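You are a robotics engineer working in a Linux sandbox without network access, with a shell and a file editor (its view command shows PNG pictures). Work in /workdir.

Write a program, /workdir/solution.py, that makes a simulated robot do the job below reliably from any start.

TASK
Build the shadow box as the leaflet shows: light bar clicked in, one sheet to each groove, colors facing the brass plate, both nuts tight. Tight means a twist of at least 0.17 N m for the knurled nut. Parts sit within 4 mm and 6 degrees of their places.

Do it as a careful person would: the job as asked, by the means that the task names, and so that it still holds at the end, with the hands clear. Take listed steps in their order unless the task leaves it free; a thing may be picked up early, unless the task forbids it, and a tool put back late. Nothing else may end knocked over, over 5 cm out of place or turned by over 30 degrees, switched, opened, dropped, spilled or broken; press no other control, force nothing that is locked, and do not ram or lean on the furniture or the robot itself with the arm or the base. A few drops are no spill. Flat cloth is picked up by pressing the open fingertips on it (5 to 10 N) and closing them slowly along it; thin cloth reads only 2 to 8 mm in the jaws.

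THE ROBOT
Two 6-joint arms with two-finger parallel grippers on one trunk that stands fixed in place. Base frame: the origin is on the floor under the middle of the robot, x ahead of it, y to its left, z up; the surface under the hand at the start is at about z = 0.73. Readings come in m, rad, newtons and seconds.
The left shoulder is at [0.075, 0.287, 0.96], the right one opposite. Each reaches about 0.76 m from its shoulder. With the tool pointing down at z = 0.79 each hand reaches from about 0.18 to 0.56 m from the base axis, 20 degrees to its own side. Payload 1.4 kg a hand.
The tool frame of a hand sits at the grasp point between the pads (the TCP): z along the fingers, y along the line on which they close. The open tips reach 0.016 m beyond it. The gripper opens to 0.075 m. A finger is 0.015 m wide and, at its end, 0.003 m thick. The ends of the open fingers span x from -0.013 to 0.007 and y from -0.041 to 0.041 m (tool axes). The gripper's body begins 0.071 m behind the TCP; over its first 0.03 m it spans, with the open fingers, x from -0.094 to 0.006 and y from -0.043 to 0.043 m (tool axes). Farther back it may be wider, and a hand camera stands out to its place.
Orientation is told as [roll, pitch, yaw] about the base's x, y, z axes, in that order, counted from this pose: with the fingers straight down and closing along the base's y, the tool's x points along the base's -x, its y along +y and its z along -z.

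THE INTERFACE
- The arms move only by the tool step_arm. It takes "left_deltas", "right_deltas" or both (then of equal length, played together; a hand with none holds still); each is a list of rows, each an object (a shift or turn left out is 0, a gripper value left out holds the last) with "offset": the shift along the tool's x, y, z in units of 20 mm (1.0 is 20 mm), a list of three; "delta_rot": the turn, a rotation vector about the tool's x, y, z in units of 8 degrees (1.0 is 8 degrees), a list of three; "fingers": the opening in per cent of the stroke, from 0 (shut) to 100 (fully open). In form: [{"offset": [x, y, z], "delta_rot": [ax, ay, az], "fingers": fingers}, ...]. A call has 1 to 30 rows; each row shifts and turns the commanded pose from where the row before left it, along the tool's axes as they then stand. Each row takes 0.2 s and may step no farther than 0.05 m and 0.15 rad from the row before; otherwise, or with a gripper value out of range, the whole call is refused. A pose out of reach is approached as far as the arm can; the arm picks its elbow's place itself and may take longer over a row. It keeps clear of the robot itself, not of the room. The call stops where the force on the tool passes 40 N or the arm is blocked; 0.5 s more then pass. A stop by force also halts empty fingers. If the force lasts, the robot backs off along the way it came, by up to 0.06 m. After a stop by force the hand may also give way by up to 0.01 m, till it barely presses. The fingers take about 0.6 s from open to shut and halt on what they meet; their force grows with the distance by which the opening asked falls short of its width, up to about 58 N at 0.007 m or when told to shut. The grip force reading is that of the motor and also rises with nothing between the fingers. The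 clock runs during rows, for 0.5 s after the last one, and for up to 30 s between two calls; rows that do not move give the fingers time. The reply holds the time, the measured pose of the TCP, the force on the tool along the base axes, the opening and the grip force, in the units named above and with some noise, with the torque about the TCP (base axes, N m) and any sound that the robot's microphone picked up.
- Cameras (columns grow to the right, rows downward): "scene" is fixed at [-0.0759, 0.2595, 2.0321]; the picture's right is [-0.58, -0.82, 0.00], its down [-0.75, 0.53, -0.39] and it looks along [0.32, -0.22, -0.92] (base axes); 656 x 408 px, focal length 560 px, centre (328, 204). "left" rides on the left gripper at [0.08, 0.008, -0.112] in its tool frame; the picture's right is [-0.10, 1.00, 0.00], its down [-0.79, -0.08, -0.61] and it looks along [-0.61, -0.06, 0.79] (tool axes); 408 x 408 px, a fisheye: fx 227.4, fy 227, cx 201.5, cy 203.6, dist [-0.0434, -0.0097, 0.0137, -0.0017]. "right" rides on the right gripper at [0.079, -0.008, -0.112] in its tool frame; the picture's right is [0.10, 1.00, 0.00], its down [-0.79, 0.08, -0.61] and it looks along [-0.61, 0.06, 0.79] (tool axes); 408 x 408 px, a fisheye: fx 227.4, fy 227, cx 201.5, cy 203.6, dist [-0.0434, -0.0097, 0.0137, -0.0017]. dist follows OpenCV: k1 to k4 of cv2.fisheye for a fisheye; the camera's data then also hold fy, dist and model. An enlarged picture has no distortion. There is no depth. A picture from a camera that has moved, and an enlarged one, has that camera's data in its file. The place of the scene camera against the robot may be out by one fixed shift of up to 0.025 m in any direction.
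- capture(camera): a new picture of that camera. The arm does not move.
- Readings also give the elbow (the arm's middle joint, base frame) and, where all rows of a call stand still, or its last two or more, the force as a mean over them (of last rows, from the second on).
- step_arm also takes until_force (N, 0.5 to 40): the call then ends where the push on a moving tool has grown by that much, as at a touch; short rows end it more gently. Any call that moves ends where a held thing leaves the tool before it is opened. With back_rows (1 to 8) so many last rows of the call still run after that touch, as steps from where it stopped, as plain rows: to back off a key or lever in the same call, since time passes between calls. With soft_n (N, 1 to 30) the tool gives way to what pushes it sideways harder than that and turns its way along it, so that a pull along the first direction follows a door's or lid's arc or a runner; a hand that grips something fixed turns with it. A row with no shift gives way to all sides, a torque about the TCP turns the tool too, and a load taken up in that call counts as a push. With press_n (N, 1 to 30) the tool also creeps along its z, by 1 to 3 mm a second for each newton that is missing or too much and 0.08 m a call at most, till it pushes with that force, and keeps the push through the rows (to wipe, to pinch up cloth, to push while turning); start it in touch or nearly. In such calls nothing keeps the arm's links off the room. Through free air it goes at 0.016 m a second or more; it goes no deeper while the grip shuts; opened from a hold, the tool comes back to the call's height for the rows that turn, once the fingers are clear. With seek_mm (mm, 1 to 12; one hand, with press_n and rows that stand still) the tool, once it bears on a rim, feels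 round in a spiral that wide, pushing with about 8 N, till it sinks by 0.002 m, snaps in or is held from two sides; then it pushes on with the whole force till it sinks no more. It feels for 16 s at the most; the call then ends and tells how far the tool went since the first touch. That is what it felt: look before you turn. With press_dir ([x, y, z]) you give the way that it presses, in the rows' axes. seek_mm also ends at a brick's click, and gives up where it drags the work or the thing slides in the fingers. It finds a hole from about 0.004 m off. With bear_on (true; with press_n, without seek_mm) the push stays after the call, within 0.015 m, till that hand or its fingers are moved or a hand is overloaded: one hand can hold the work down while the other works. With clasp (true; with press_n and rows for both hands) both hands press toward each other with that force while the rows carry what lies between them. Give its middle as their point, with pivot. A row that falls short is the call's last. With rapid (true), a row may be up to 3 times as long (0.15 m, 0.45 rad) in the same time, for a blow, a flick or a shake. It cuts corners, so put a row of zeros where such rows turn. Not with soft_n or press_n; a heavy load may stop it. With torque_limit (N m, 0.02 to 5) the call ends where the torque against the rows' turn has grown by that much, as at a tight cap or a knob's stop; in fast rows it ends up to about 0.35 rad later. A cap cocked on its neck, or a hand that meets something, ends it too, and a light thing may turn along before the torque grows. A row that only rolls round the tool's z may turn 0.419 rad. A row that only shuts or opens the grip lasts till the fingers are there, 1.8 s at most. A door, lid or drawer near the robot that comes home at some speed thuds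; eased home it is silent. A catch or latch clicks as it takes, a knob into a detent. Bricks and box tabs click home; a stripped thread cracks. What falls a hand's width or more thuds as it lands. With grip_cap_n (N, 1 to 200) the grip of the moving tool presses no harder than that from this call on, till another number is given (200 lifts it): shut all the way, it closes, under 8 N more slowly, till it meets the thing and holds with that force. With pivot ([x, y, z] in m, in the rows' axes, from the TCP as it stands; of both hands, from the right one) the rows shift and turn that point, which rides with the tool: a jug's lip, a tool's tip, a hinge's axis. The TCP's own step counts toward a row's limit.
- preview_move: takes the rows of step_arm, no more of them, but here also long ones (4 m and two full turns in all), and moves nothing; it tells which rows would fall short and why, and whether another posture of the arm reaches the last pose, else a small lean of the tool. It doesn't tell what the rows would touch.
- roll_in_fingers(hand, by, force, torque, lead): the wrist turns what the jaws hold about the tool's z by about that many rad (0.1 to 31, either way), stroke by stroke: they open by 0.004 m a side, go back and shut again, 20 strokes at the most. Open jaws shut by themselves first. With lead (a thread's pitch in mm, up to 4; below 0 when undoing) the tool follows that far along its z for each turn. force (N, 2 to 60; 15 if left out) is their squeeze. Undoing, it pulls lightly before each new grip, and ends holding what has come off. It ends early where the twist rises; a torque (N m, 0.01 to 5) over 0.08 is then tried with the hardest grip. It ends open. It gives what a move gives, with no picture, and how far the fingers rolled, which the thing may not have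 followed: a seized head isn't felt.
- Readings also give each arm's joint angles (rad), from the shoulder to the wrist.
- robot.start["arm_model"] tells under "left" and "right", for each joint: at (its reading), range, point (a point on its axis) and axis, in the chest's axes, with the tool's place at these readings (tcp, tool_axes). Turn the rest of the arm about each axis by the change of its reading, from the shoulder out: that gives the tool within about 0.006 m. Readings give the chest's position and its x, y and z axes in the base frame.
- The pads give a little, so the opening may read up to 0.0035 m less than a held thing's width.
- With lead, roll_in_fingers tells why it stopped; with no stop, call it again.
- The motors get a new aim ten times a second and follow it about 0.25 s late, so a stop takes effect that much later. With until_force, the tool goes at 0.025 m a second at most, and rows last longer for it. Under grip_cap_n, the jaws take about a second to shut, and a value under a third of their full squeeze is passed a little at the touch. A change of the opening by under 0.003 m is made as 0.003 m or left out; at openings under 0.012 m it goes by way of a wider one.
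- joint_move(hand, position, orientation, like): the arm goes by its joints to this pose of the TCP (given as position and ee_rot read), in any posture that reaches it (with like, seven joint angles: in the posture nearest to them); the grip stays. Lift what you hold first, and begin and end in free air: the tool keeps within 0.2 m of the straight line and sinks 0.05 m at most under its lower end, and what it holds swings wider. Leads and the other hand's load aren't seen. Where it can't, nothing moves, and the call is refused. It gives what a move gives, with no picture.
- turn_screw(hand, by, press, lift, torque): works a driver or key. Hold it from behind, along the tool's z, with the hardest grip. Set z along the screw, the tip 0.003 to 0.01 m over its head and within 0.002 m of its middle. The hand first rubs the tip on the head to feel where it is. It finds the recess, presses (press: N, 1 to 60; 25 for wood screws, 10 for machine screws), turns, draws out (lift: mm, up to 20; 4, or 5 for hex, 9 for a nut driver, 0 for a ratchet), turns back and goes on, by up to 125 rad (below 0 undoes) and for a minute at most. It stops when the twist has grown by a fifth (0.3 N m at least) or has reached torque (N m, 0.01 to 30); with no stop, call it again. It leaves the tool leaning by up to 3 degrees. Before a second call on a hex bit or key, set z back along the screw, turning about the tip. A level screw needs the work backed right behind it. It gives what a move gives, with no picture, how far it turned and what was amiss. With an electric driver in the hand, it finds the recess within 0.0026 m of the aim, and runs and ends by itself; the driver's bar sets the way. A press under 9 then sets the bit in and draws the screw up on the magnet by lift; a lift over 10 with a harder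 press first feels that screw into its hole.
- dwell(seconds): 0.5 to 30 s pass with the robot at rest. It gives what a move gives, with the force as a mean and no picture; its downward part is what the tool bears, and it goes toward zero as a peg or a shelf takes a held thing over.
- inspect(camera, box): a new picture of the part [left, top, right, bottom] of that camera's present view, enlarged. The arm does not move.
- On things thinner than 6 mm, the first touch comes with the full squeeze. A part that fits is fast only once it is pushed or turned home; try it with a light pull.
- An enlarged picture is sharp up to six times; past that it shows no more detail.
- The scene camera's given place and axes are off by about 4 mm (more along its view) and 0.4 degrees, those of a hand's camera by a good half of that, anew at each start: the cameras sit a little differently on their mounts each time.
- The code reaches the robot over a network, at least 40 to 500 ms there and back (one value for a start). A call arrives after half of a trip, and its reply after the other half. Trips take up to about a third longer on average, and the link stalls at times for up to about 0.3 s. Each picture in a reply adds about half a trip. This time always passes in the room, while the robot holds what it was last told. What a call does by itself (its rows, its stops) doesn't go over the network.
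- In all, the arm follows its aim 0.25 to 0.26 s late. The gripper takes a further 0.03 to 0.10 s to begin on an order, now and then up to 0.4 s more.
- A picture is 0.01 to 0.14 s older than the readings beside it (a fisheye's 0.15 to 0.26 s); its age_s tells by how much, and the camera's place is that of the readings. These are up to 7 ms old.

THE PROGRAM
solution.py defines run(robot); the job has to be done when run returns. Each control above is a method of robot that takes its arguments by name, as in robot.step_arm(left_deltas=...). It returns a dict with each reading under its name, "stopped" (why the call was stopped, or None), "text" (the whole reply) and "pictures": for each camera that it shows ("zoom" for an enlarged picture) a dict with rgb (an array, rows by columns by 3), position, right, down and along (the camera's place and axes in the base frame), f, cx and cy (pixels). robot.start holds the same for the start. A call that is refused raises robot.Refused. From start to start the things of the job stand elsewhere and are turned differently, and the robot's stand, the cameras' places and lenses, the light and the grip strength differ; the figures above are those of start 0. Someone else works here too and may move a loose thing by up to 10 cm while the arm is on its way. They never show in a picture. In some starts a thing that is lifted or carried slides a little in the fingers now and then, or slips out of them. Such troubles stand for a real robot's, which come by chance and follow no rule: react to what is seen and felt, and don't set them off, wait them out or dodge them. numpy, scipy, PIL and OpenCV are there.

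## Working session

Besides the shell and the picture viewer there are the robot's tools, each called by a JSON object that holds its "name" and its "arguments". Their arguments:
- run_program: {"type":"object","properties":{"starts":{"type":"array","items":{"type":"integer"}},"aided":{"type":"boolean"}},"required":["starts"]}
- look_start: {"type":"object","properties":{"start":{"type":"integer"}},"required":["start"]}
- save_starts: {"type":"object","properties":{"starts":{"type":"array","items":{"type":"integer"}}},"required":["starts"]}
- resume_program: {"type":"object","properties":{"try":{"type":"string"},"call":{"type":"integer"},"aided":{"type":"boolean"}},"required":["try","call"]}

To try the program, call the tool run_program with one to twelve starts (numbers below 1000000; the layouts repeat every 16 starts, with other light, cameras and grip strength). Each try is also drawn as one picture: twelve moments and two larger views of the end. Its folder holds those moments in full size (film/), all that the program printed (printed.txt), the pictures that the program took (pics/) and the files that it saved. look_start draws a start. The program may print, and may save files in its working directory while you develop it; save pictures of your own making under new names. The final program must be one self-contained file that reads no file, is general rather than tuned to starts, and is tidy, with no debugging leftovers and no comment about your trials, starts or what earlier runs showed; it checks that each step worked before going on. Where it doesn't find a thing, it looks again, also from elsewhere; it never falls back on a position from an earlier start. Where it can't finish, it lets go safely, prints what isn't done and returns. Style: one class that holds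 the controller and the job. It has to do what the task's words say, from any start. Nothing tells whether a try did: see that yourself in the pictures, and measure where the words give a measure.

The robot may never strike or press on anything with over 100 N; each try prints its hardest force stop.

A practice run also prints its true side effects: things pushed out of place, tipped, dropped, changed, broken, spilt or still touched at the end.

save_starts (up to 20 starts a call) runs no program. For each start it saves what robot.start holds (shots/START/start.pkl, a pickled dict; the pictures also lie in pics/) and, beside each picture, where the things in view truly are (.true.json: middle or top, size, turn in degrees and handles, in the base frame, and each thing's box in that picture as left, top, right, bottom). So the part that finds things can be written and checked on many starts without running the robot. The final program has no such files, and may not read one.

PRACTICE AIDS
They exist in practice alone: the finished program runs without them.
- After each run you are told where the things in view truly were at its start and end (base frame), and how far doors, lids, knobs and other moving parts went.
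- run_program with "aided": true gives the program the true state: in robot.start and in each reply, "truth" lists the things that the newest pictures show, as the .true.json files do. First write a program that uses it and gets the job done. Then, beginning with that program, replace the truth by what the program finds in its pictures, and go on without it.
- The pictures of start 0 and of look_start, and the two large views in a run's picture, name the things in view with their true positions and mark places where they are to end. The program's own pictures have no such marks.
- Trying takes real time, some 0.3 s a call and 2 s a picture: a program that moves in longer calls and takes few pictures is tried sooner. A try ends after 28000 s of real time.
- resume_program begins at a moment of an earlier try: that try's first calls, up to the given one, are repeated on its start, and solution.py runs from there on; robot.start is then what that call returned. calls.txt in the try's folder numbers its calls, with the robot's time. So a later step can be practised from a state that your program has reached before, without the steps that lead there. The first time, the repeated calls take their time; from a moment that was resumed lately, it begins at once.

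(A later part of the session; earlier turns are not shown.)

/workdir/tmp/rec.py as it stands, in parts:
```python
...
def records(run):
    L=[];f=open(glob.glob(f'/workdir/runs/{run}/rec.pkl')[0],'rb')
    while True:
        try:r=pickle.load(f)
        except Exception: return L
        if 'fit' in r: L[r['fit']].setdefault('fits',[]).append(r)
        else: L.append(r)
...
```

```bash
cd /workdir && cat dev/build.sh dev/devjob.py tmp/s.sh tmp/l.sh tmp/w.py tmp/ed.py; ls runs | tail; ls runs/035_start16 | head -30
```

```text
#!/bin/bash
# usage: dev/build.sh 'python line or file' [run_startN call] -> solution.py
cd /workdir; cat src/[a-y]_*.py dev/dbg.py dev/devjob.py > solution.py
if [ -f "$1" ]; then cat "$1" >> solution.py; else echo "$1" >> solution.py; fi
if [ -n "$2" ]; then python3 -c "
import base64,zlib,glob
f=glob.glob('runs/$2/ck_$3.pkl')[0]
print('CK=%r'%base64.b64encode(zlib.compress(open(f,'rb').read())).decode())" >> solution.py; fi
python3 -m py_compile solution.py && echo built

import pickle, time, traceback, base64, zlib, re
LOG = open('log.txt', 'w'); REC = open('rec.pkl', 'wb')
def say(*a): print(*a, file=LOG, flush=True)
class Counted:
    def __init__(self, robot, n=0): self.r = robot; self.n = n; self.start = robot.start; self.Refused = robot.Refused; self.t = 0; self.truth = []; self.known = {}; self.watch(robot.start)
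    def watch(self, r):
        if not r.get('truth'): return
        self.truth = r['truth']; T = {}
        for t in r['truth']: T.setdefault(t['name'], []).append(np.r_[np.array(t['centre']) / MM, t.get('yaw', 0), t.get('tilt', 0)])
        for n, ps in T.items():
            old = self.known.setdefault(n, [])
            for p in ps:
                if not any(np.linalg.norm((p - q)[:3]) < 6 and abs(p - q)[4] < 4 for q in old[-40:] if len(ps) > 1 or 'nut' in n or 'side' in n or q is old[-1]):
                    if old: say('   truth#%d %s %s' % (self.n, n, np.round(p).astype(int)))
                    old.append(p)
    def __getattr__(self, name):
        f = getattr(self.r, name)
        def call(**k):
            self.n += 1
            r = f(**k); self.t = r.get('t', self.t)
            extra = [l for l in r['text'].split('\n') if l.strip() and not re.match(r'(t:|left_|right_|chest|left joints|right joints|picture|camera|stops so far)', l)]
            if name not in ('inspect', 'capture') and extra: say('   #%d %s: %s' % (self.n, name, ' | '.join(extra)[:600]))
            self.watch(r)
            return r
        return call
class Dev(ShadowBoxJob):
    missing = set(); done = 0; aims = None; tag = 'start'; shots = 0
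    def __init__(self, robot, ck=None):
        if ck is None: super().__init__(Counted(robot)); return
        d = pickle.loads(zlib.decompress(base64.b64decode(ck)))
        self.robot = Counted(robot, d.pop('calls')); self.__dict__.update(d); self.shots = 0
        for n, p in self.parts.items(): p.form = form_of(n)
        self.furniture['shelf'] = [(-0.3, -0.44, 0.79), (SHELF_FRONT, 0.44, 0.875)]
        self.note(robot.start) if 'left_position' in robot.start else None
    def check(self, tag):
        d = {k: v for k, v in self.__dict__.items() if k not in ('robot', 'parts', 'reply', 'lenses')}
        d['parts'] = {n: SimpleNamespace(**{**vars(p), 'form': None}) for n, p in self.parts.items()}
        d['lenses'] = {n: dict(l, rgb=np.zeros(l['rgb'].shape[:2], bool)) for n, l in self.lenses.items()}
        d['calls'] = self.robot.n
        pickle.dump(d, open('ck_%d.pkl' % self.robot.n, 'wb')); say('== %s: checkpoint %d t=%.0f cpu=%.0f' % (tag, self.robot.n, self.robot.t, time.process_time()))
    def steps(self):
        def wrapped(title, step):
            def f():
                self.tag = title.split(' the ')[-1]; self.aims = None
                try: step()
                except Setback as e: say('!! %s: %s @%s' % (self.tag, e, '>'.join(l.name for l in traceback.extract_tb(e.__traceback__)[1:]))); self.peek(); raise
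                self.done += 1; self.peek(False); self.check(title)
            return f
        return [(t, wrapped(t, s)) for t, s in super().steps()][self.done:STOP]
    def peek(self, tell=True):
        if PEEK:
            self.robot.capture(camera='scene'); T = true_poses(self.robot.truth); out = []
            for n in self.things().keys() - HANDS.keys():
                ps = T.get(n) or T.get(n.split()[-1])
                if ps:
                    d = min((p - self.where(n) for p in ps), key=lambda d: np.linalg.norm(d[:3, 3]))[:3, 3] / MM
                    if np.linalg.norm(d) > 14: out.append('%s %s' % (n, np.round(d)))
            if out and tell: say('   ?? model off:', *out)
    def recover(self, lost):
        self.check('before recovery %s' % (lost,)); self.aims = None
        try: super().recover(lost)
        except Setback as e: say('!! recovery: %s' % e); raise
    def develop(self, hand, picture):
        self.shots += 1
        pickle.dump(dict(number=self.shots - 1, cam=hand, pic=dict(picture, rgb=cv2.imencode('.png', picture['rgb'])[1]), tag=self.tag, r={k: v for k, v in self.reply.items() if k not in ('pictures', 'text', 'truth')}, truth=self.robot.truth, call=self.robot.n, state=self.snapshot()), REC); REC.flush()
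        return dict(super().develop(hand, picture), number=self.shots - 1)
    def match(self, picture, names):
        f = super().match(picture, names); f.number = picture['number']; f.names = names; self.tried.append(f)
        pickle.dump(dict(fit=picture['number'], names=names, q=f.quality, px=f.marks.pixels if f.count else None, hits=f.marks.hits if f.count else None), REC)
        return f
    tried = []
    def pick_out(self, hand, name, *a):
        Dev.tried = []; r = super().pick_out(hand, name, *a); p = r.start[1][name] @ nudge(r.change[self.parts[name].index:][:6]) if r else np.eye(4)
        say(' pick[%d] %s %s %s' % (r.number if r else -1, hand, name, 'at %s %.0f' % (np.round(p[:3, 3] / MM), heading(p) / DEG) if r and r.likeness > LIKELY else 'NONE'), ' '.join('%.2f' % max(f.likeness, g.likeness) for f, g in zip(self.tried[::2], self.tried[1::2])), *['ev %.0f/%.0f' % (f.evidence, g.evidence) for f, g in zip(self.tried[::2], self.tried[1::2]) if r is f or r is g]); return r
    def find_front(self, hand, name):
        super().find_front(hand, name); say(' front[%d] %s %s' % (self.shots - 1, name, heading(self.where(name)) // DEG), *['%.0f/%.2f' % (f.evidence, f.likeness) for f in self.tried[-2:]])
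    def see(self, picture, *names, **k):
        h = picture['hand']; before = {n: inverse(self.where(h)) @ self.where(n) for n in names[:2]}; Dev.tried = []
        r = super().see(picture, *names, **k); f = max(self.tried, key=lambda f: f.quality)
        say(' see[%d] %s q%s n%d s%.1f%s' % (picture['number'], h, '/'.join('%.2f' % f.quality for f in self.tried), f.count, f.surprise, '' if r else ' FAIL'),
            '; '.join('%s %s' % (n, show(inverse(before[n]) @ inverse(self.where(h)) @ self.where(n))) for n in before), ' '.join('%.2f/%d' % (f.marks.hits[f.marks.part == k].sum() / max(1, (f.marks.part == k).sum()), (f.marks.part == k).sum()) for k in range(len(names))) if f.count and len(names) > 1 else '')
        if self.aims and r: say('      rel', show(inverse(self.where('plinth') @ self.aims[1]) @ self.where(self.aims[0])))
        return r
    def bring(self, hand, name, place, *a): self.aims = name, place; super().bring(hand, name, place, *a)
    def off_place(self, name, place): say('   off', name, show(inverse(self.where('plinth') @ place) @ self.where(name))); return super().off_place(name, place)
    def sort_sheets(self, hand):
        super().sort_sheets(hand); say(' sorted', [(n, round(self.parts[n].pose[1, 3] / MM)) for n in RACKED[hand]])
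    def stroke(self, hand, name, yaws):
        r = super().stroke(hand, name, yaws); say(' stroke', name, round((yaws[0] - yaws[-1]) / DEG), 'tight at %.2f' % r, 'h %.1f' % (self.parts[name].pose[2, 3] / MM - 152), [t['centre'][2] for t in self.robot.truth if 'nut' in t['name']]); return r
    def watch(self, hand, *a):
        r = super().watch(hand, *a); say(' watch', hand, r, round(heading(self.where(hand) @ frame(rotation=DOWN)) / DEG)); return r
    def grip(self, hand, gap, **k):
        g = super().grip(hand, gap, **k); say(' grip %s %.1f -> %.1f (%.0f N)' % (hand, gap / MM, g / MM, self.reply[hand + '_grip_force'])); return g
    def play(self, hand, path, *a, **k):
        try: super().play(hand, path, *a, **k)
        finally:
            arm = self.arms[hand]
            say(' move#%d %s rows %d at %s lag %s F %s Tz %.2f gap %.1f' % (self.robot.n, hand, len(path), np.round(self.where(hand)[:3, 3] / MM).astype(int), np.round(self.err(hand, self.true_tool(hand, arm.wish)[0]), 1), arm.force, self.reply[hand + '_torque'][2], arm.gap / MM))
    def snapshot(self):
        return dict(mount={h: a.mount for h, a in self.arms.items()}, cov=self.covariance.astype(np.float32), errors={h: a.errors.copy() for h, a in self.arms.items()},
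            parts={n: (p.index, p.pose.copy(), p.parent) for n, p in self.parts.items()}, furniture=self.furniture, missing=set(self.missing))
    def err(self, hand, pose):
        a = self.where(hand); return np.r_[(a[:3, 3] - pose[:3, 3]) / MM, twist_of(a @ inverse(pose))[3:] / DEG]
def P(p, yaw=0, tilt=0, lean=0): return frame(p, pointing(yaw * DEG, tilt * DEG, lean * DEG))
CK = None; STOP = None; PEEK = True
def body(j): j.run()
def run(robot):
    j = Dev(robot, CK)
    try: body(j)
    except Exception: tb = traceback.format_exc().split('\n'); say('!! ERROR', ' '.join([l.split()[-1] for l in tb if 'File' in l] + tb[-2:])); print(tb[-2]); j.check('fail')
    REC.flush(); say('end t=%.0f' % j.robot.t)
#!/bin/bash
# s.sh RUN [pattern]: summary of a batch
for d in $(ls -dv /workdir/runs/$1_start*); do echo "--${d##*start}: $(grep '^==' $d/log.txt | grep -v recovery | tail -1 | cut -c4-) $(tail -1 $d/log.txt | cut -c1-12)"; grep -E "${2:-^!!|FAIL|NONE|step_arm: [^h]|thud|\?\?}" $d/log.txt | sed 's/  */ /g; s/; the commanded pose is now the measured one//; s/\[ /[/g' | cut -c1-${W:-130} | uniq | head -${N:-8}; done
#!/bin/bash
# l.sh RUN_START [grep pattern] : short log
cut -c1-${W:-200} /workdir/runs/${1/_/_start}/log.txt | sed 's/  */ /g; s/\[ /[/g; s/ \]/]/g' | grep -E "${2:-.}"
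import sys,cv2,numpy as np;sys.path.insert(0,'/workdir/tmp')
from rec import *
# w.py ncols scale run:sel,sel ... [raw] : pictures with the best fit's marks
n=int(sys.argv[1]);S=int(408*float(sys.argv[2]));ims=[]
for a in sys.argv[3:]:
  if a=='raw': continue
  run,ws=a.split('=');L=records(run.replace('_','_start'));sel=[]
  for w in ws.split(','):
    if w[0].isdigit() or w[0]=='-':
        a=w.split(':');sel+=[i%len(L) for i in range(int(a[0]),int(a[-1])+1)]
    else: sel+=[i for i,l in enumerate(L) if l['tag']==w]
  for i in sel:
    im=pic(L[i])['rgb'][...,::-1];k=S/max(im.shape[:2])
    im=cv2.resize((255*(im/255.)**.8).astype(np.uint8),None,fx=k,fy=k,interpolation=cv2.INTER_CUBIC)
    for f in sorted(L[i].get('fits',[]),key=lambda f:f['q'])[-1:] if 'raw' not in sys.argv else []:
        if f['px'] is not None:
            for p,h in zip(f['px'],f['hits']): cv2.circle(im,(int(p[0]*k*16-8),int(p[1]*k*16-8)),12,(0,255,0) if h>.4 else (0,0,255),-1,cv2.LINE_AA,4)
    im=np.pad(im,((0,S-im.shape[0]),(0,S-im.shape[1]),(0,0)));cv2.putText(im,f"{run[4:]}:{i} {L[i]['cam'][0]} {L[i]['tag']}",(4,16),0,.5,(255,0,255),1);ims.append(im)
ims+=[ims[0]*0]*(-len(ims)%n)
cv2.imwrite('/workdir/tmp/m.png',np.vstack([np.hstack(ims[i:i+n]) for i in range(0,len(ims),n)]))
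import os;os.chdir('/workdir')
def sub(f,a,b,c=1):
    s=open(f).read(); assert a in s,(f,a); open(f,'w').write(s.replace(a,b,c))
def cut(f,a,b,new):
    s=open(f).read();i=s.index(a);k=s.index(b,i) if b else len(s);open(f,'w').write(s[:i]+new+s[k:])
028_start21
028_start22
028_start23
029_start22
030_start16
031_start16
032_start16
033_start16
034_start16
035_start16
calls.txt
ck_677.pkl
ck_716.pkl
ck_811.pkl
ck_847.pkl
ck_874.pkl
ck_876.pkl
film
film.png
log.txt
pics
printed.txt
rec.pkl
solution.py
```

```bash
cd /workdir && tail -n 130 runs/035_start16/log.txt | cut -c1-220
```

```text
 see[26] left q0.78 n170 s0.5 left nut [ 0.4  0.3 -0.1] [-0.01  0.03  0.11]; plinth [-0.2  0.5 -0.2] [-0.03  0.    0.11] 0.80/51 0.00/0 0.00/0 0.00/0 0.98/119
 move#790 left rows 3 at [289  70 904] lag [-0.3 -0.8  0.5 -0.1 -0.   0.1] F [ 1.  -0.6 -0.2] Tz -0.02 gap 38.2
 grip left 0.0 -> 21.2 (58 N)
 move#792 left rows 29 at [290  71 903] lag [ 0.   0.4 -0.1  0.4 -0.3  0.5] F [ 3.6 -2.7  0.1] Tz 0.07 gap 21.2
 move#793 left rows 1 at [290  71 903] lag [-0.1  0.2 -0.2  0.  -0.  -0.3] F [ 0.5  0.3 -0.2] Tz 0.02 gap 21.2
 grip left 38.0 -> 38.2 (0 N)
 stroke left nut 210 tight at inf h 1.1 [0.891, 0.89]
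 move#796 left rows 32 at [290  69 904] lag [-0.1 -1.4  0.4 -0.1  0.1 -0.4] F [ 1.3 -0.8  0.5] Tz -0.05 gap 38.2
 see[27] left q0.74/0.74/0.74 n168 s0.2 left nut [ 0.   0.  -0.1] [-0.02 -0.01  0.01]; plinth [ 0.   0.1 -0.1] [ 0.01 -0.02  0.01] 0.76/51 0.00/0 0.00/0 0.00/0 0.99/117
 move#798 left rows 3 at [288  71 903] lag [-1.4  0.2 -0.  -0.  -0.  -0. ] F [ 0.9 -0.6 -0.7] Tz -0.04 gap 38.2
 grip left 0.0 -> 21.2 (58 N)
   #800 step_arm: stopped in row 27 (left hand): the torque grew by the amount asked; the commanded pose is now the measured one
 move#800 left rows 29 at [289  72 903] lag [0. 0. 0. 0. 0. 0.] F [0.1 1.3 0. ] Tz -0.07 gap 21.2
 move#801 left rows 1 at [289  72 903] lag [-0.1 -0.1  0.1  0.  -0.  -0.1] F [-0.9  1.3  0.4] Tz -0.06 gap 21.2
 grip left 38.0 -> 38.2 (0 N)
 stroke left nut 210 tight at 3.28 h 0.6 [0.891, 0.89]
 move#803 left rows 29 at [290  69 903] lag [ 0.1 -1.7  0.1 -0.2  0.2  0.8] F [ 1.6 -0.7 -0.4] Tz 0.00 gap 38.2
 see[28] left q0.70/0.70/0.69 n167 s0.6 left nut [-0.3  0.   0.1] [-0.07  0.04  0.1 ]; plinth [ 0.  -0.3  0.3] [-0.05 -0.06  0.1 ] 0.72/51 0.00/0 0.00/0 0.00/0 0.97/116
 move#805 left rows 4 at [290  72 903] lag [ 0.6  1.3  0.1 -0.1  0.1  0.4] F [ 1.7 -1.4  1.4] Tz 0.01 gap 38.2
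 grip left 0.0 -> 21.6 (58 N)
   #807 step_arm: stopped in row 3 (left hand): the torque grew by the amount asked; the commanded pose is now the measured one
 move#807 left rows 29 at [290  72 903] lag [0. 0. 0. 0. 0. 0.] F [ 0.9 -0.4  0.1] Tz -0.03 gap 21.2
 move#808 left rows 1 at [290  72 903] lag [-0.2 -0.1 -0.1 -0.  -0.  -0. ] F [-0.7  0.1  0.5] Tz -0.07 gap 21.2
 grip left 38.0 -> 38.2 (0 N)
 stroke left nut 210 tight at 0.12 h 0.5 [0.891, 0.89]
 move#810 left rows 7 at [289  72 932] lag [-0.5  0.6 -0.2 -0.2 -0.2  0.6] F [-0.1  0.2 -1.9] Tz -0.03 gap 38.2
== tighten the left nut: checkpoint 811 t=1462 cpu=14
 move#812 left rows 24 at [ 204  439 1019] lag [-6.5 -1.2 -0.7  0.6  0.4  1. ] F [ 2.  -0.5  0.7] Tz -0.01 gap 38.2
 grip right 38.0 -> 38.5 (0 N)
 move#814 right rows 26 at [ 290 -127  928] lag [-1.7  0.1 -1.4  0.1  0.1  0. ] F [0.8 0.8 0.9] Tz -0.01 gap 38.5
 see[29] right q0.49/0.50/0.21 n354 s0.8 right nut [ 0.6  0.5 -0.1] [0.04 0.06 0.21]; plinth [-0.6 -0.9  0. ] [-0.05 -0.06  0.21] 0.52/51 0.53/151 0.00/0 0.00/0 0.45/152
 move#816 right rows 5 at [ 291 -127  905] lag [-0.  -0.3  0.5 -0.3 -0.3 -0.1] F [ 0.2 -0.5  0.7] Tz 0.05 gap 38.5
 see[30] right q0.47/0.46/0.46 n336 s0.7 FAIL right nut [-0.  0. -0.] [-0. -0.  0.]; plinth [ 0. -0.  0.] [ 0. -0.  0.] 0.47/50 0.51/145 0.00/0 0.00/0 0.42/141
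 see[30] right q0.61/0.64/0.63 n50 s0.5 right nut [-0.8  0.  -0.1] [ 0.   -0.   -0.05] 
 move#818 right rows 3 at [ 292 -128  905] lag [ 0.5 -0.2  0.6 -0.3 -0.2  0. ] F [1.  1.2 0.4] Tz -0.03 gap 38.5
 grip right 0.0 -> 21.2 (58 N)
   truth#820 knurled nut [ 297 -126  890  -12    0]
 move#820 right rows 29 at [ 290 -128  905] lag [-0.8 -0.   0.2  0.  -0.2  0.7] F [0.  1.3 0.1] Tz 0.07 gap 21.2
 move#821 right rows 1 at [ 289 -127  904] lag [-0.8  1.1 -0.4  0.1  0.1  0.3] F [1.5 0.9 0.8] Tz 0.03 gap 21.2
 grip right 38.0 -> 38.2 (0 N)
 stroke right nut 210 tight at inf h 1.6 [0.89, 0.89]
 move#824 right rows 32 at [ 290 -128  903] lag [-0.7 -0.6 -0.8  0.2 -0.  -0.3] F [ 0.8  1.5 -0.2] Tz -0.03 gap 38.2
 see[31] right q0.49/0.49/0.49 n344 s1.0 right nut [-0.5 -1.3  0.4] [-0.02 -0.1  -0.54]; plinth [0.4 2.2 0.6] [ 0.04  0.09 -0.54] 0.52/50 0.51/149 0.00/0 0.00/0 0.46/145
 move#826 right rows 3 at [ 291 -130  904] lag [-0.6 -1.4 -0.3 -0.2  0.1  0.1] F [-0.8  0.   0.1] Tz 0.03 gap 38.2
 grip right 0.0 -> 21.2 (58 N)
 move#828 right rows 29 at [ 290 -128  904] lag [-2.   0.5 -0.2  0.   0.1  1.2] F [0.8 1.6 1.2] Tz 0.12 gap 21.2
 move#829 right rows 1 at [ 289 -126  904] lag [-0.5  1.2  0.   0.   0.2  0.3] F [0.8 0.7 0.2] Tz 0.04 gap 21.2
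 grip right 38.0 -> 38.5 (0 N)
 stroke right nut 210 tight at inf h 0.9 [0.89, 0.89]
 move#832 right rows 31 at [ 292 -129  903] lag [-0.3 -0.4 -0.3 -0.1  0.1 -0. ] F [ 1.6  0.6 -0.1] Tz -0.01 gap 38.5
 see[32] right q0.49/0.49/0.46 n337 s0.6 right nut [-0.2 -0.4  0.2] [ 0.15 -0.11 -0.  ]; plinth [-0.1  0.   0.3] [-0.13  0.13 -0.  ] 0.53/50 0.50/146 0.00/0 0.00/0 0.46/141
 move#834 right rows 2 at [ 292 -129  903] lag [-0.2 -0.1 -0.6 -0.1  0.   0.1] F [-0.2  0.2 -0.4] Tz -0.02 gap 38.5
 grip right 0.0 -> 21.2 (58 N)
   #836 step_arm: stopped in row 6 (right hand): the torque grew by the amount asked; the commanded pose is now the measured one
 move#836 right rows 29 at [ 291 -129  903] lag [0. 0. 0. 0. 0. 0.] F [-1.4  1.8  0.9] Tz -0.04 gap 21.6
 move#837 right rows 1 at [ 291 -129  902] lag [ 0.1 -0.2 -0.1  0.   0.  -0. ] F [-0.5  0.3  0.9] Tz 0.00 gap 21.2
 grip right 38.0 -> 38.5 (0 N)
 stroke right nut 210 tight at 0.56 h 1.0 [0.89, 0.89]
 move#839 right rows 9 at [ 293 -130  902] lag [ 0.3 -0.9 -1.7 -0.1  0.1  0.7] F [0.2 1.7 0.4] Tz -0.03 gap 38.5
 see[33] right q0.46/0.47/0.47 n341 s0.5 FAIL right nut [ 0. -0.  0.] [ 0. -0.  0.]; plinth [ 0. -0.  0.] [-0.  0.  0.] 0.49/51 0.48/146 0.00/0 0.00/0 0.45/144
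 see[33] right q0.59/0.59/0.59 n51 s0.3 right nut [-0.5  0.6 -0.1] [ 0.01  0.   -0.2 ] 
 move#841 right rows 3 at [ 291 -129  903] lag [-0.2  0.   0.2  0.   0.   0.5] F [ 0.5 -0.1 -0.1] Tz 0.02 gap 38.5
 grip right 0.0 -> 21.2 (58 N)
   #843 step_arm: stopped in row 4 (right hand): the torque grew by the amount asked; the commanded pose is now the measured one
 move#843 right rows 29 at [ 291 -129  903] lag [0. 0. 0. 0. 0. 0.] F [0.6 0.7 1.1] Tz -0.06 gap 21.2
 move#844 right rows 1 at [ 291 -129  903] lag [-0.  -0.1  0.   0.   0.  -0. ] F [-0.1  0.4 -0.2] Tz -0.07 gap 21.2
 grip right 38.0 -> 38.5 (0 N)
 stroke right nut 210 tight at 0.28 h 0.9 [0.89, 0.89]
 move#846 right rows 7 at [ 291 -131  931] lag [-1.1 -1.3 -1.6  0.  -0.1  1.2] F [-0.6  0.  -0.6] Tz -0.04 gap 38.5
== tighten the right nut: checkpoint 847 t=1537 cpu=16
 move#848 right rows 25 at [ 216 -442 1020] lag [ 6.4 -2.   0.  -0.1  0.3 -0. ] F [-0.1  0.8  0.3] Tz 0.02 gap 38.5
 grip left 38.0 -> 38.2 (0 N)
 move#850 left rows 25 at [299  73 926] lag [ 7.   4.2 -1.7 -0.1 -0.2  0.3] F [-1.2  0.5 -0.4] Tz -0.03 gap 38.2
 see[34] left q0.78 n180 s1.7 left nut [-3.9 -0.7 -0. ] [0.   0.12 0.14]; plinth [-0.3 -4.1 -0.3] [-0.12  0.03  0.14] 0.81/50 0.00/0 0.00/0 0.00/0 0.85/130
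 move#852 left rows 5 at [292  71 900] lag [ 3.4  1.  -2.3  0.2 -0.2  0.4] F [1.  0.2 1.2] Tz 0.03 gap 38.2
 see[35] left q0.76 n170 s0.4 left nut [-0.1  0.3 -0. ] [ 0.03 -0.02 -0.01]; plinth [-0.4 -0.  -0.1] [ 0.02  0.02 -0.01] 0.78/51 0.00/0 0.00/0 0.00/0 0.99/119
 move#854 left rows 4 at [289  70 901] lag [ 0.6  0.6 -1.7  0.4  0.2  0.1] F [ 0.8 -0.8  0.2] Tz 0.04 gap 38.2
 grip left 0.0 -> 21.6 (59 N)
   #856 step_arm: stopped in row 8 (left hand): the torque grew by the amount asked; the commanded pose is now the measured one
   truth#856 shadow box plinth [ 252  -20  813 -116    0]
   truth#856 grooved side [217 -90 805  64   0]
   truth#856 rabbit paper-cut [ 226   -8  813 -116    0]
   truth#856 cat paper-cut [ 240  -12  813 -116    0]
   truth#856 squirrel paper-cut [ 252  -20  813 -116    0]
   truth#856 fir paper-cut [ 265  -25  813 -116    0]
   truth#856 moon paper-cut [ 276  -34  813 -116    0]
   truth#856 front pane [ 215    0  813 -116    0]
   truth#856 back board [ 290  -37  813 -116    0]
   truth#856 shadow box lid [ 251  -21  889 -116    0]
   truth#856 knurled nut [ 208 -109  890   64    0]
 move#856 left rows 29 at [294  68 901] lag [0. 0. 0. 0. 0. 0.] F [ 0.  -0.1  0.7] Tz 0.03 gap 21.2
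 move#857 left rows 1 at [293  68 901] lag [-0.2  0.  -0.  -0.   0.1 -0. ] F [ 0.2  0.2 -0.6] Tz 0.04 gap 21.2
 grip left 38.0 -> 38.2 (0 N)
 stroke left nut 210 tight at 0.68 h 0.7 [0.89, 0.89]
 move#859 left rows 9 at [288  71 902] lag [-1.   1.1 -0.2 -0.1  0.1 -0.1] F [ 1.  -1.1  0.2] Tz 0.02 gap 38.2
 see[36] left q0.19/0.33/0.12 n163 s4.2 FAIL left nut [ 0.  0. -0.] [ 0.  0. -0.]; plinth [0. 0. 0.] [-0.  0. -0.] 0.53/51 0.00/0 0.00/0 0.00/0 0.24/112
 see[36] left q0.67/0.70/0.70 n51 s0.7 left nut [ 4.7 -1.4  0.1] [ 0.01 -0.01 -1.23] 
 move#861 left rows 5 at [291  68 902] lag [-2.   0.1 -0.8  0.3  0.4  0.2] F [-1.3  0.8 -1. ] Tz -0.05 gap 38.2
 grip left 0.0 -> 21.2 (58 N)
   #863 step_arm: stopped in row 14 (left hand): the held thing left the tool; the commanded pose is now the measured one
   truth#863 shadow box plinth [ 246  -17  813 -119    0]
   truth#863 grooved side [ 284   51  805 -119    0]
   truth#863 grooved side [208 -85 805  61   0]
   truth#863 rabbit paper-cut [ 221   -3  813 -119    0]
   truth#863 cat paper-cut [ 234   -9  813 -119    0]
   truth#863 squirrel paper-cut [ 246  -17  813 -119    0]
   truth#863 fir paper-cut [ 259  -23  813 -119    0]
   truth#863 moon paper-cut [ 270  -32  813 -119    0]
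   truth#863 front pane [ 210    5  813 -119    0]
   truth#863 back board [ 283  -36  813 -119    0]
   truth#863 knurled nut [ 198 -103  890   61    0]
 move#863 left rows 29 at [306  60 903] lag [0. 0. 0. 0. 0. 0.] F [ 1.8 -1.9 -0.3] Tz 0.03 gap 0.0
 move#864 left rows 1 at [308  59 903] lag [ 2.1 -0.8 -0.2 -0.3 -0.4 -0. ] F [ 0.1  0.5 -0.4] Tz -0.01 gap 0.0
 grip left 38.0 -> 38.2 (0 N)
 stroke left nut 210 tight at inf h 0.5 [0.89, 0.89]
 move#866 left rows 17 at [292  67 903] lag [-0.3 -0.2  0.4 -0.2  0.1 -0.1] F [ 1.5 -0.4  0.2] Tz 0.01 gap 38.2
 see[37] left q0.21/0.20/0.17 n169 s0.1 FAIL left nut [ 0. -0.  0.] [ 0. -0.  0.]; plinth [-0. -0.  0.] [ 0.  0. -0.] 0.75/51 0.00/0 0.00/0 0.00/0 0.03/118
 see[37] left q0.72/0.74/0.74 n51 s0.2 left nut [-0.2  0.   0. ] [ 0.02 -0.    0.04] 
 move#868 left rows 2 at [292  67 902] lag [-0.2 -0.4 -0.1 -0.1 -0.   0.1] F [ 0.  -0.2  0.4] Tz -0.04 gap 38.2
 grip left 0.0 -> 21.6 (58 N)
   #870 step_arm: stopped in row 4 (left hand): the torque grew by the amount asked; the commanded pose is now the measured one
 move#870 left rows 29 at [293  68 902] lag [0. 0. 0. 0. 0. 0.] F [ 0.5 -0.1  1.3] Tz -0.09 gap 21.2
 move#871 left rows 1 at [292  68 902] lag [-0.1  0.1  0.1  0.1  0.1 -0. ] F [1.2 1.3 0.3] Tz -0.09 gap 21.2
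 grip left 38.0 -> 38.2 (0 N)
 stroke left nut 210 tight at 0.16 h 0.5 [0.89, 0.89]
 move#873 left rows 7 at [292  68 933] lag [-0.4  0.7  0.4 -0.2 -0.   0.9] F [ 0.2  0.9 -0.1] Tz -0.06 gap 38.2
== check the left nut: checkpoint 874 t=1585 cpu=17
 move#875 left rows 24 at [ 202  439 1019] lag [-7.9 -0.7 -0.6  0.3  0.5  1.3] F [1.6 1.2 0.4] Tz 0.03 gap 38.2
== put the trays back: checkpoint 876 t=1591 cpu=18
end t=1591
```

```bash
cd /workdir && grep -n -B7 -A3 "tight at [0-9]" runs/035_start16/log.txt | cut -c1-170 | sed 's/  */ /g' | head -40; cat tmp/rec.py; python3 - <<'E'
import sys;sys.path.insert(0,'/workdir/tmp')
from rec import *
L=records('035_start16')
for i,l in enumerate(L):
    T=l['truth']
    print(i,l['call'],[ (round(t['centre'][1]*1000),round(t['centre'][2]*1000,1),t.get('yaw')) for t in T if 'nut' in t['name'] or 'plinth' in t['name'] or 'lid' in t['name']])
print([t for t in T if 'nut' in t['name']][0])
E
```

```text
3- see[0] right q0.51/0.19/0.52 n337 s2.6 right nut [-1.7 -3.1 2. ] [ 0.54 0.07 -0.38]; plinth [2. 2.2 0.8] [-0.54 0.01 -0.38] 0.68/50 0.57/144 0.00/0 0.00/0 0.41/143
4- move#604 right rows 4 at [ 290 -130 911] lag [ 1. 0.2 1.4 0. -0.5 -0. ] F [-1.4 -1.9 -0.4] Tz -0.02 gap 37.8
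5- grip right 0.0 -> 21.2 (57 N)
6- #606 step_arm: stopped in row 11 (right hand): the torque grew by the amount asked; the commanded pose is now the measured one
7- move#606 right rows 29 at [ 289 -132 911] lag [0. 0. 0. 0. 0. 0.] F [-0.2 3.2 1.9] Tz -0.06 gap 21.2
8- move#607 right rows 1 at [ 289 -132 911] lag [-0.2 -0.1 -0. -0. 0.2 -0. ] F [-0.8 1.4 0.3] Tz -0.05 gap 21.2
9- grip right 38.0 -> 38.5 (0 N)
10: stroke right nut 210 tight at 1.06 h 7.0 [0.896]
11- move#609 right rows 12 at [ 289 -131 908] lag [-0.3 -0.2 -1.1 -0. -0.1 0.5] F [1.7 0.9 0.4] Tz 0.01 gap 38.5
12- see[1] right q0.47/0.48/0.49 n337 s1.2 FAIL right nut [0. 0. 0.] [-0. 0. -0.]; plinth [-0. 0. 0.] [-0. 0. 0.] 0.54/50 0.50/144 0.00/0 0.00/0 0.45/143
13- see[1] right q0.60/0.62/0.61 n51 s0.2 right nut [-0.1 -0.4 -0.1] [0. 0.01 0.1 ] 
--
138- see[17] left q0.74/0.74/0.74 n170 s0.6 left nut [-0.1 0.1 0.7] [-0.03 -0.1 0.07]; plinth [0. 0.4 0.4] [ 0.09 -0.05 0.07] 0.76/51 0.00/0 0.00/0 0.00/0 0.98/119
139- move#719 left rows 3 at [289 69 909] lag [ 0.2 -0.4 0.3 -0.2 -0.2 -0.1] F [ 1.5 -2.6 0.5] Tz -0.06 gap 37.4
140- grip left 0.0 -> 21.6 (58 N)
141- #721 step_arm: stopped in row 21 (left hand): the torque grew by the amount asked; the commanded pose is now the measured one
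142- move#721 left rows 29 at [288 69 908] lag [0. 0. 0. 0. 0. 0.] F [0.4 0.8 0.3] Tz 0.05 gap 21.6
143- move#722 left rows 1 at [288 69 908] lag [ 0.1 -0. 0. 0. 0. 0. ] F [-0.7 1.9 0.9] Tz 0.01 gap 21.2
144- grip left 38.0 -> 38.5 (0 N)
145: stroke left nut 210 tight at 2.44 h 6.0 [0.891, 0.896]
146- move#724 left rows 23 at [289 68 909] lag [ 0.5 -1.2 0.7 -0.2 -0.1 0.1] F [ 2.2 -1.3 0.2] Tz -0.02 gap 38.5
147- see[18] left q0.73/0.73/0.72 n169 s0.5 left nut [0.5 0.5 0.1] [-0.03 -0.05 -0.07]; plinth [-0.2 0.6 0.1] [ 0.04 -0.04 -0.07] 0.75/51 0.00/0 0.00/0 0.00/0 0.99/118
148- move#726 left rows 3 at [287 71 907] lag [-1.5 1.5 -1.3 0.2 0.4 0.2] F [-1.1 -0.1 -0.1] Tz 0.02 gap 38.5
--
220- see[27] left q0.74/0.74/0.74 n168 s0.2 left nut [ 0. 0. -0.1] [-0.02 -0.01 0.01]; plinth [ 0. 0.1 -0.1] [ 0.01 -0.02 0.01] 0.76/51 0.00/0 0.00/0 0.00/0 0.99/1
221- move#798 left rows 3 at [288 71 903] lag [-1.4 0.2 -0. -0. -0. -0. ] F [ 0.9 -0.6 -0.7] Tz -0.04 gap 38.2
222- grip left 0.0 -> 21.2 (58 N)
223- #800 step_arm: stopped in row 27 (left hand): the torque grew by the amount asked; the commanded pose is now the measured one
224- move#800 left rows 29 at [289 72 903] lag [0. 0. 0. 0. 0. 0.] F [0.1 1.3 0. ] Tz -0.07 gap 21.2
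225- move#801 left rows 1 at [289 72 903] lag [-0.1 -0.1 0.1 0. -0. -0.1] F [-0.9 1.3 0.4] Tz -0.06 gap 21.2
226- grip left 38.0 -> 38.2 (0 N)
227: stroke left nut 210 tight at 3.28 h 0.6 [0.891, 0.89]
228- move#803 left rows 29 at [290 69 903] lag [ 0.1 -1.7 0.1 -0.2 0.2 0.8] F [ 1.6 -0.7 -0.4] Tz 0.00 gap 38.2
229- see[28] left q0.70/0.70/0.69 n167 s0.6 left nut [-0.3 0. 0.1] [-0.07 0.04 0.1 ]; plinth [ 0. -0.3 0.3] [-0.05 -0.06 0.1 ] 0.72/51 0.00/0 0.00/0 0.00/0 0.97/1
230- move#805 left rows 4 at [290 72 903] lag [ 0.6 1.3 0.1 -0.1 0.1 0.4] F [ 1.7 -1.4 1.4] Tz 0.01 gap 38.2
231- grip left 0.0 -> 21.6 (58 N)
232- #807 step_arm: stopped in row 3 (left hand): the torque grew by the amount asked; the commanded pose is now the measured one
233- move#807 left rows 29 at [290 72 903] lag [0. 0. 0. 0. 0. 0.] F [ 0.9 -0.4 0.1] Tz -0.03 gap 21.2
234- move#808 left rows 1 at [290 72 903] lag [-0.2 -0.1 -0.1 -0. -0. -0. ] F [-0.7 0.1 0.5] Tz -0.07 gap 21.2
235- grip left 38.0 -> 38.2 (0 N)
import pickle,glob,cv2
def records(run):
    L=[];f=open(glob.glob(f'/workdir/runs/{run}/rec.pkl')[0],'rb')
    while True:
        try:r=pickle.load(f)
        except Exception: return L
        if 'fit' in r: L[r['fit']].setdefault('fits',[]).append(r)
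        else: L.append(r)
def pic(l): return dict(l['pic'],rgb=cv2.imdecode(l['pic']['rgb'],1))
0 603 [(-27, 813.0, -88.0), (-28, 889.0, -89.0), (-126, 896.0, 133.0)]
1 610 [(-27, 813.0, -88.0), (-28, 889.0, -89.0), (-126, 896.0, 74.0)]
2 618 [(-28, 813.0, -88.0), (-28, 889.0, -89.0), (-126, 895.0, -135.0)]
3 626 [(-27, 813.0, -88.0), (-28, 889.0, -88.0), (-126, 894.0, 15.0)]
4 634 [(-27, 813.0, -88.0), (-28, 889.0, -88.0), (-126, 894.0, 166.0)]
5 642 [(-28, 813.0, -88.0), (-29, 889.0, -89.0), (-127, 893.0, -43.0)]
6 650 [(-28, 813.0, -88.0), (-29, 889.0, -89.0), (-127, 893.0, 107.0)]
7 658 [(-29, 813.0, -88.0), (-29, 889.0, -89.0), (-128, 892.0, -102.0)]
8 666 [(-29, 813.0, -88.0), (-29, 889.0, -89.0), (-128, 892.0, 48.0)]
9 674 [(-29, 813.0, -88.0), (-29, 889.0, -88.0), (-128, 891.0, -162.0)]
10 681 [(-29, 813.0, -88.0), (-29, 889.0, -88.0), (-128, 891.0, -162.0), (-429, 742.0, 88.0)]
11 683 [(-29, 813.0, -88.0), (-29, 889.0, -88.0), (-128, 891.0, -162.0), (-429, 742.0, 88.0)]
12 690 [(-29, 813.0, -88.0), (-29, 889.0, -88.0), (-128, 891.0, -162.0), (4, 924.0, -158.0)]
13 699 [(-29, 813.0, -88.0), (-29, 889.0, -88.0), (-128, 891.0, -162.0), (4, 890.0, -159.0)]
14 701 [(-29, 813.0, -88.0), (-29, 889.0, -88.0), (-128, 891.0, -162.0), (4, 890.0, -159.0)]
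15 707 [(-29, 813.0, -88.0), (-29, 889.0, -88.0), (-128, 891.0, -162.0), (66, 939.0, 112.0)]
16 709 [(-29, 813.0, -88.0), (-29, 889.0, -88.0), (-128, 891.0, -162.0), (70, 913.0, 112.0)]
17 718 [(-29, 813.0, -88.0), (-29, 889.0, -88.0), (-128, 891.0, -163.0), (70, 896.0, 113.0)]
18 725 [(-28, 813.0, -88.0), (-29, 889.0, -89.0), (-127, 891.0, -163.0), (71, 896.0, -28.0)]
19 733 [(-28, 813.0, -88.0), (-28, 889.0, -88.0), (-127, 891.0, -163.0), (71, 895.0, 124.0)]
20 741 [(-28, 813.0, -88.0), (-28, 889.0, -88.0), (-127, 891.0, -163.0), (71, 894.0, -85.0)]
21 749 [(-28, 813.0, -88.0), (-28, 889.0, -88.0), (-127, 891.0, -162.0), (71, 894.0, 67.0)]
22 757 [(-27, 813.0, -89.0), (-28, 889.0, -89.0), (-126, 891.0, -163.0), (72, 893.0, -142.0)]
23 765 [(-27, 813.0, -89.0), (-28, 889.0, -89.0), (-126, 891.0, -163.0), (72, 893.0, 10.0)]
24 773 [(-27, 813.0, -89.0), (-28, 889.0, -89.0), (-126, 891.0, -163.0), (72, 892.0, 162.0)]
25 781 [(-27, 813.0, -89.0), (-28, 889.0, -89.0), (-126, 891.0, -163.0), (72, 891.0, -46.0)]
26 789 [(-27, 813.0, -89.0), (-28, 889.0, -89.0), (-126, 891.0, -163.0), (72, 891.0, 106.0)]
27 797 [(-27, 813.0, -89.0), (-28, 889.0, -89.0), (-126, 891.0, -163.0), (72, 890.0, -104.0)]
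28 804 [(-27, 813.0, -89.0), (-27, 889.0, -89.0), (-126, 891.0, -163.0), (72, 890.0, 69.0)]
29 815 [(-27, 813.0, -88.0), (-27, 889.0, -89.0), (-126, 891.0, -163.0), (72, 890.0, 69.0)]
30 817 [(-27, 813.0, -88.0), (-27, 889.0, -89.0), (-126, 891.0, -163.0), (72, 890.0, 69.0)]
31 825 [(-27, 813.0, -88.0), (-27, 889.0, -89.0), (-126, 890.0, -12.0), (72, 890.0, 69.0)]
32 833 [(-27, 813.0, -89.0), (-27, 889.0, -89.0), (-126, 890.0, 139.0), (72, 890.0, 69.0)]
33 840 [(-27, 813.0, -89.0), (-27, 889.0, -89.0), (-126, 890.0, 107.0), (72, 890.0, 69.0)]
34 851 [(-27, 813.0, -89.0), (-27, 889.0, -89.0), (-126, 890.0, 91.0), (72, 890.0, 69.0)]
35 853 [(-27, 813.0, -89.0), (-27, 889.0, -89.0), (-126, 890.0, 91.0), (72, 890.0, 69.0)]
36 860 [(-20, 813.0, -116.0), (-21, 889.0, -116.0), (-109, 890.0, 64.0), (69, 890.0, 41.0)]
37 867 [(-17, 813.0, -119.0), (-18, 889.0, -119.0), (-103, 890.0, 61.0), (69, 890.0, 36.0)]
{'name': 'knurled nut', 'centre': [0.198, -0.103, 0.89], 'size': [0.023, 0.023, 0.014], 'yaw': 61.0, 'tilt': 0, 'foot_top_z': [0.883, 0.897]}
```

```bash
cd /workdir && python3 tmp/w.py 3 1.1 035_16=30,32,27 && cat tmp/dry.py | head -90
```

```text
import sys;sys.path.insert(0,'tmp')
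from feas import *
import traceback
class Dry(ShadowBoxJob):
    target='moon'
    def play(self,hand,path,free=True,**k):
        a=self.arms[hand];room=min(map(joint_room,path[1:] or path)) if isinstance(path,list) else min(map(joint_room,path))
        if room<.02: self.out.append('!room %s %s %.0f j%d'%(self.stage,hand,room/DEG,1+np.argmin(np.min([np.minimum(q-JOINT_LOW,JOINT_HIGH-q) for q in path],0))))
        self.rows+=len(path);self.calls+=1
        a.joints=a.wish=np.clip(path[-1],JOINT_LOW,JOINT_HIGH);self.reply=dict(text='heard: snap')
    def grip(self,hand,gap,**k):
        self.calls+=1
        self.arms[hand].gap=gap if gap else self.parts[self.target].form.width-.001
        return self.arms[hand].gap
    def either_way(self,*a): pass
    def adopt(self,*a): pass
    def holds(self,*a): return True
    def take_hold(self,hand,name,grasp,gap,*a):
        self.target=name;super().take_hold(hand,name,grasp,gap,*a)
        c=self.gauge(hand,gap,ignore=[name])(self.arms[hand].joints)
        if c<.001 and name!='left nut':self.out.append('!tight %s %.1f'%(name,c/MM))
        if V and 'tray' in name: self.out.append('%s at %s'%(name,np.round(grasp[:2,3]/MM)))
    def let_go(self,hand,name,place,gap,*a):
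        c=self.gauge(hand,gap,laden=False)(self.arms[hand].joints)
        if c<.000 and name!='left nut':self.out.append('!tight release %s %.1f'%(name,c/MM))
        super().let_go(hand,name,place,gap,*a)
    def stroke(self,hand,name,yaws):
        self.target=name;super().stroke(hand,name,yaws);self.parts[name].pose=lifted(self.parts[name].pose,-.005)
        if (yaws[0]-yaws[-1])/DEG<130:self.out.append('sweep %.0f'%((yaws[0]-yaws[-1])/DEG))
        return 0
    def look(self,*a,**k): self.pics+=1;return True
    def survey(self): [self.hover(h,self.where('plinth')[:3,3]) for h in HANDS];self.park_both();self.find_front(self.nearer_hand('plinth'),'plinth')
    def sort_sheets(self,hand): self.watch(hand, np.vstack([carry(self.where(name), SHEET_BORDER) for name in RACKED[hand]]), fan(0,45))
    def watch(self,hand,points,yaw):
        t=time.time();r=super().watch(hand,points,yaw);p=self.where(hand);e=self.camera(hand)[0][:3,3]
        d=points.mean(0)-e
        if V or not r:self.out.append('%s'%self.stage[:4]+(' %.0f/%.0f/%.0f/%.1f'%(np.arctan2(d[1],d[0])/DEG,np.arcsin(-unit(d)[2])/DEG,100*np.linalg.norm(d),self.in_sight(points,e,hand).mean()) if r else ' none'))
        return r
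V='-v' in sys.argv
def make(s):
    j=world(s%16);j.__class__=Dry;j.out=[];j.rows=j.calls=j.pics=0;j.stage=''
    if s>=16:
        r=np.random.default_rng(s)
        for a in j.arms.values():a.errors[:18]=r.normal(size=18)*ARM_SPREAD[:18]*.8
    return j
if __name__=='__main__':
  for s in [int(a) for a in sys.argv[1:] if a[0]!='-']:
    j=make(s);t=time.time()
    for title,f in j.steps():
        j.stage=title.split(' the ')[-1]
        try:f()
        except Setback as e:
            j.out.append('FAIL %s: %s @%s'%(j.stage,e,[l.name for l in traceback.extract_tb(e.__traceback__)][1:-1]));break
    print('%d: rows %d %.0fs'%(s,j.rows,time.time()-t),*dict.fromkeys(j.out),sep=' | ',flush=True)
```

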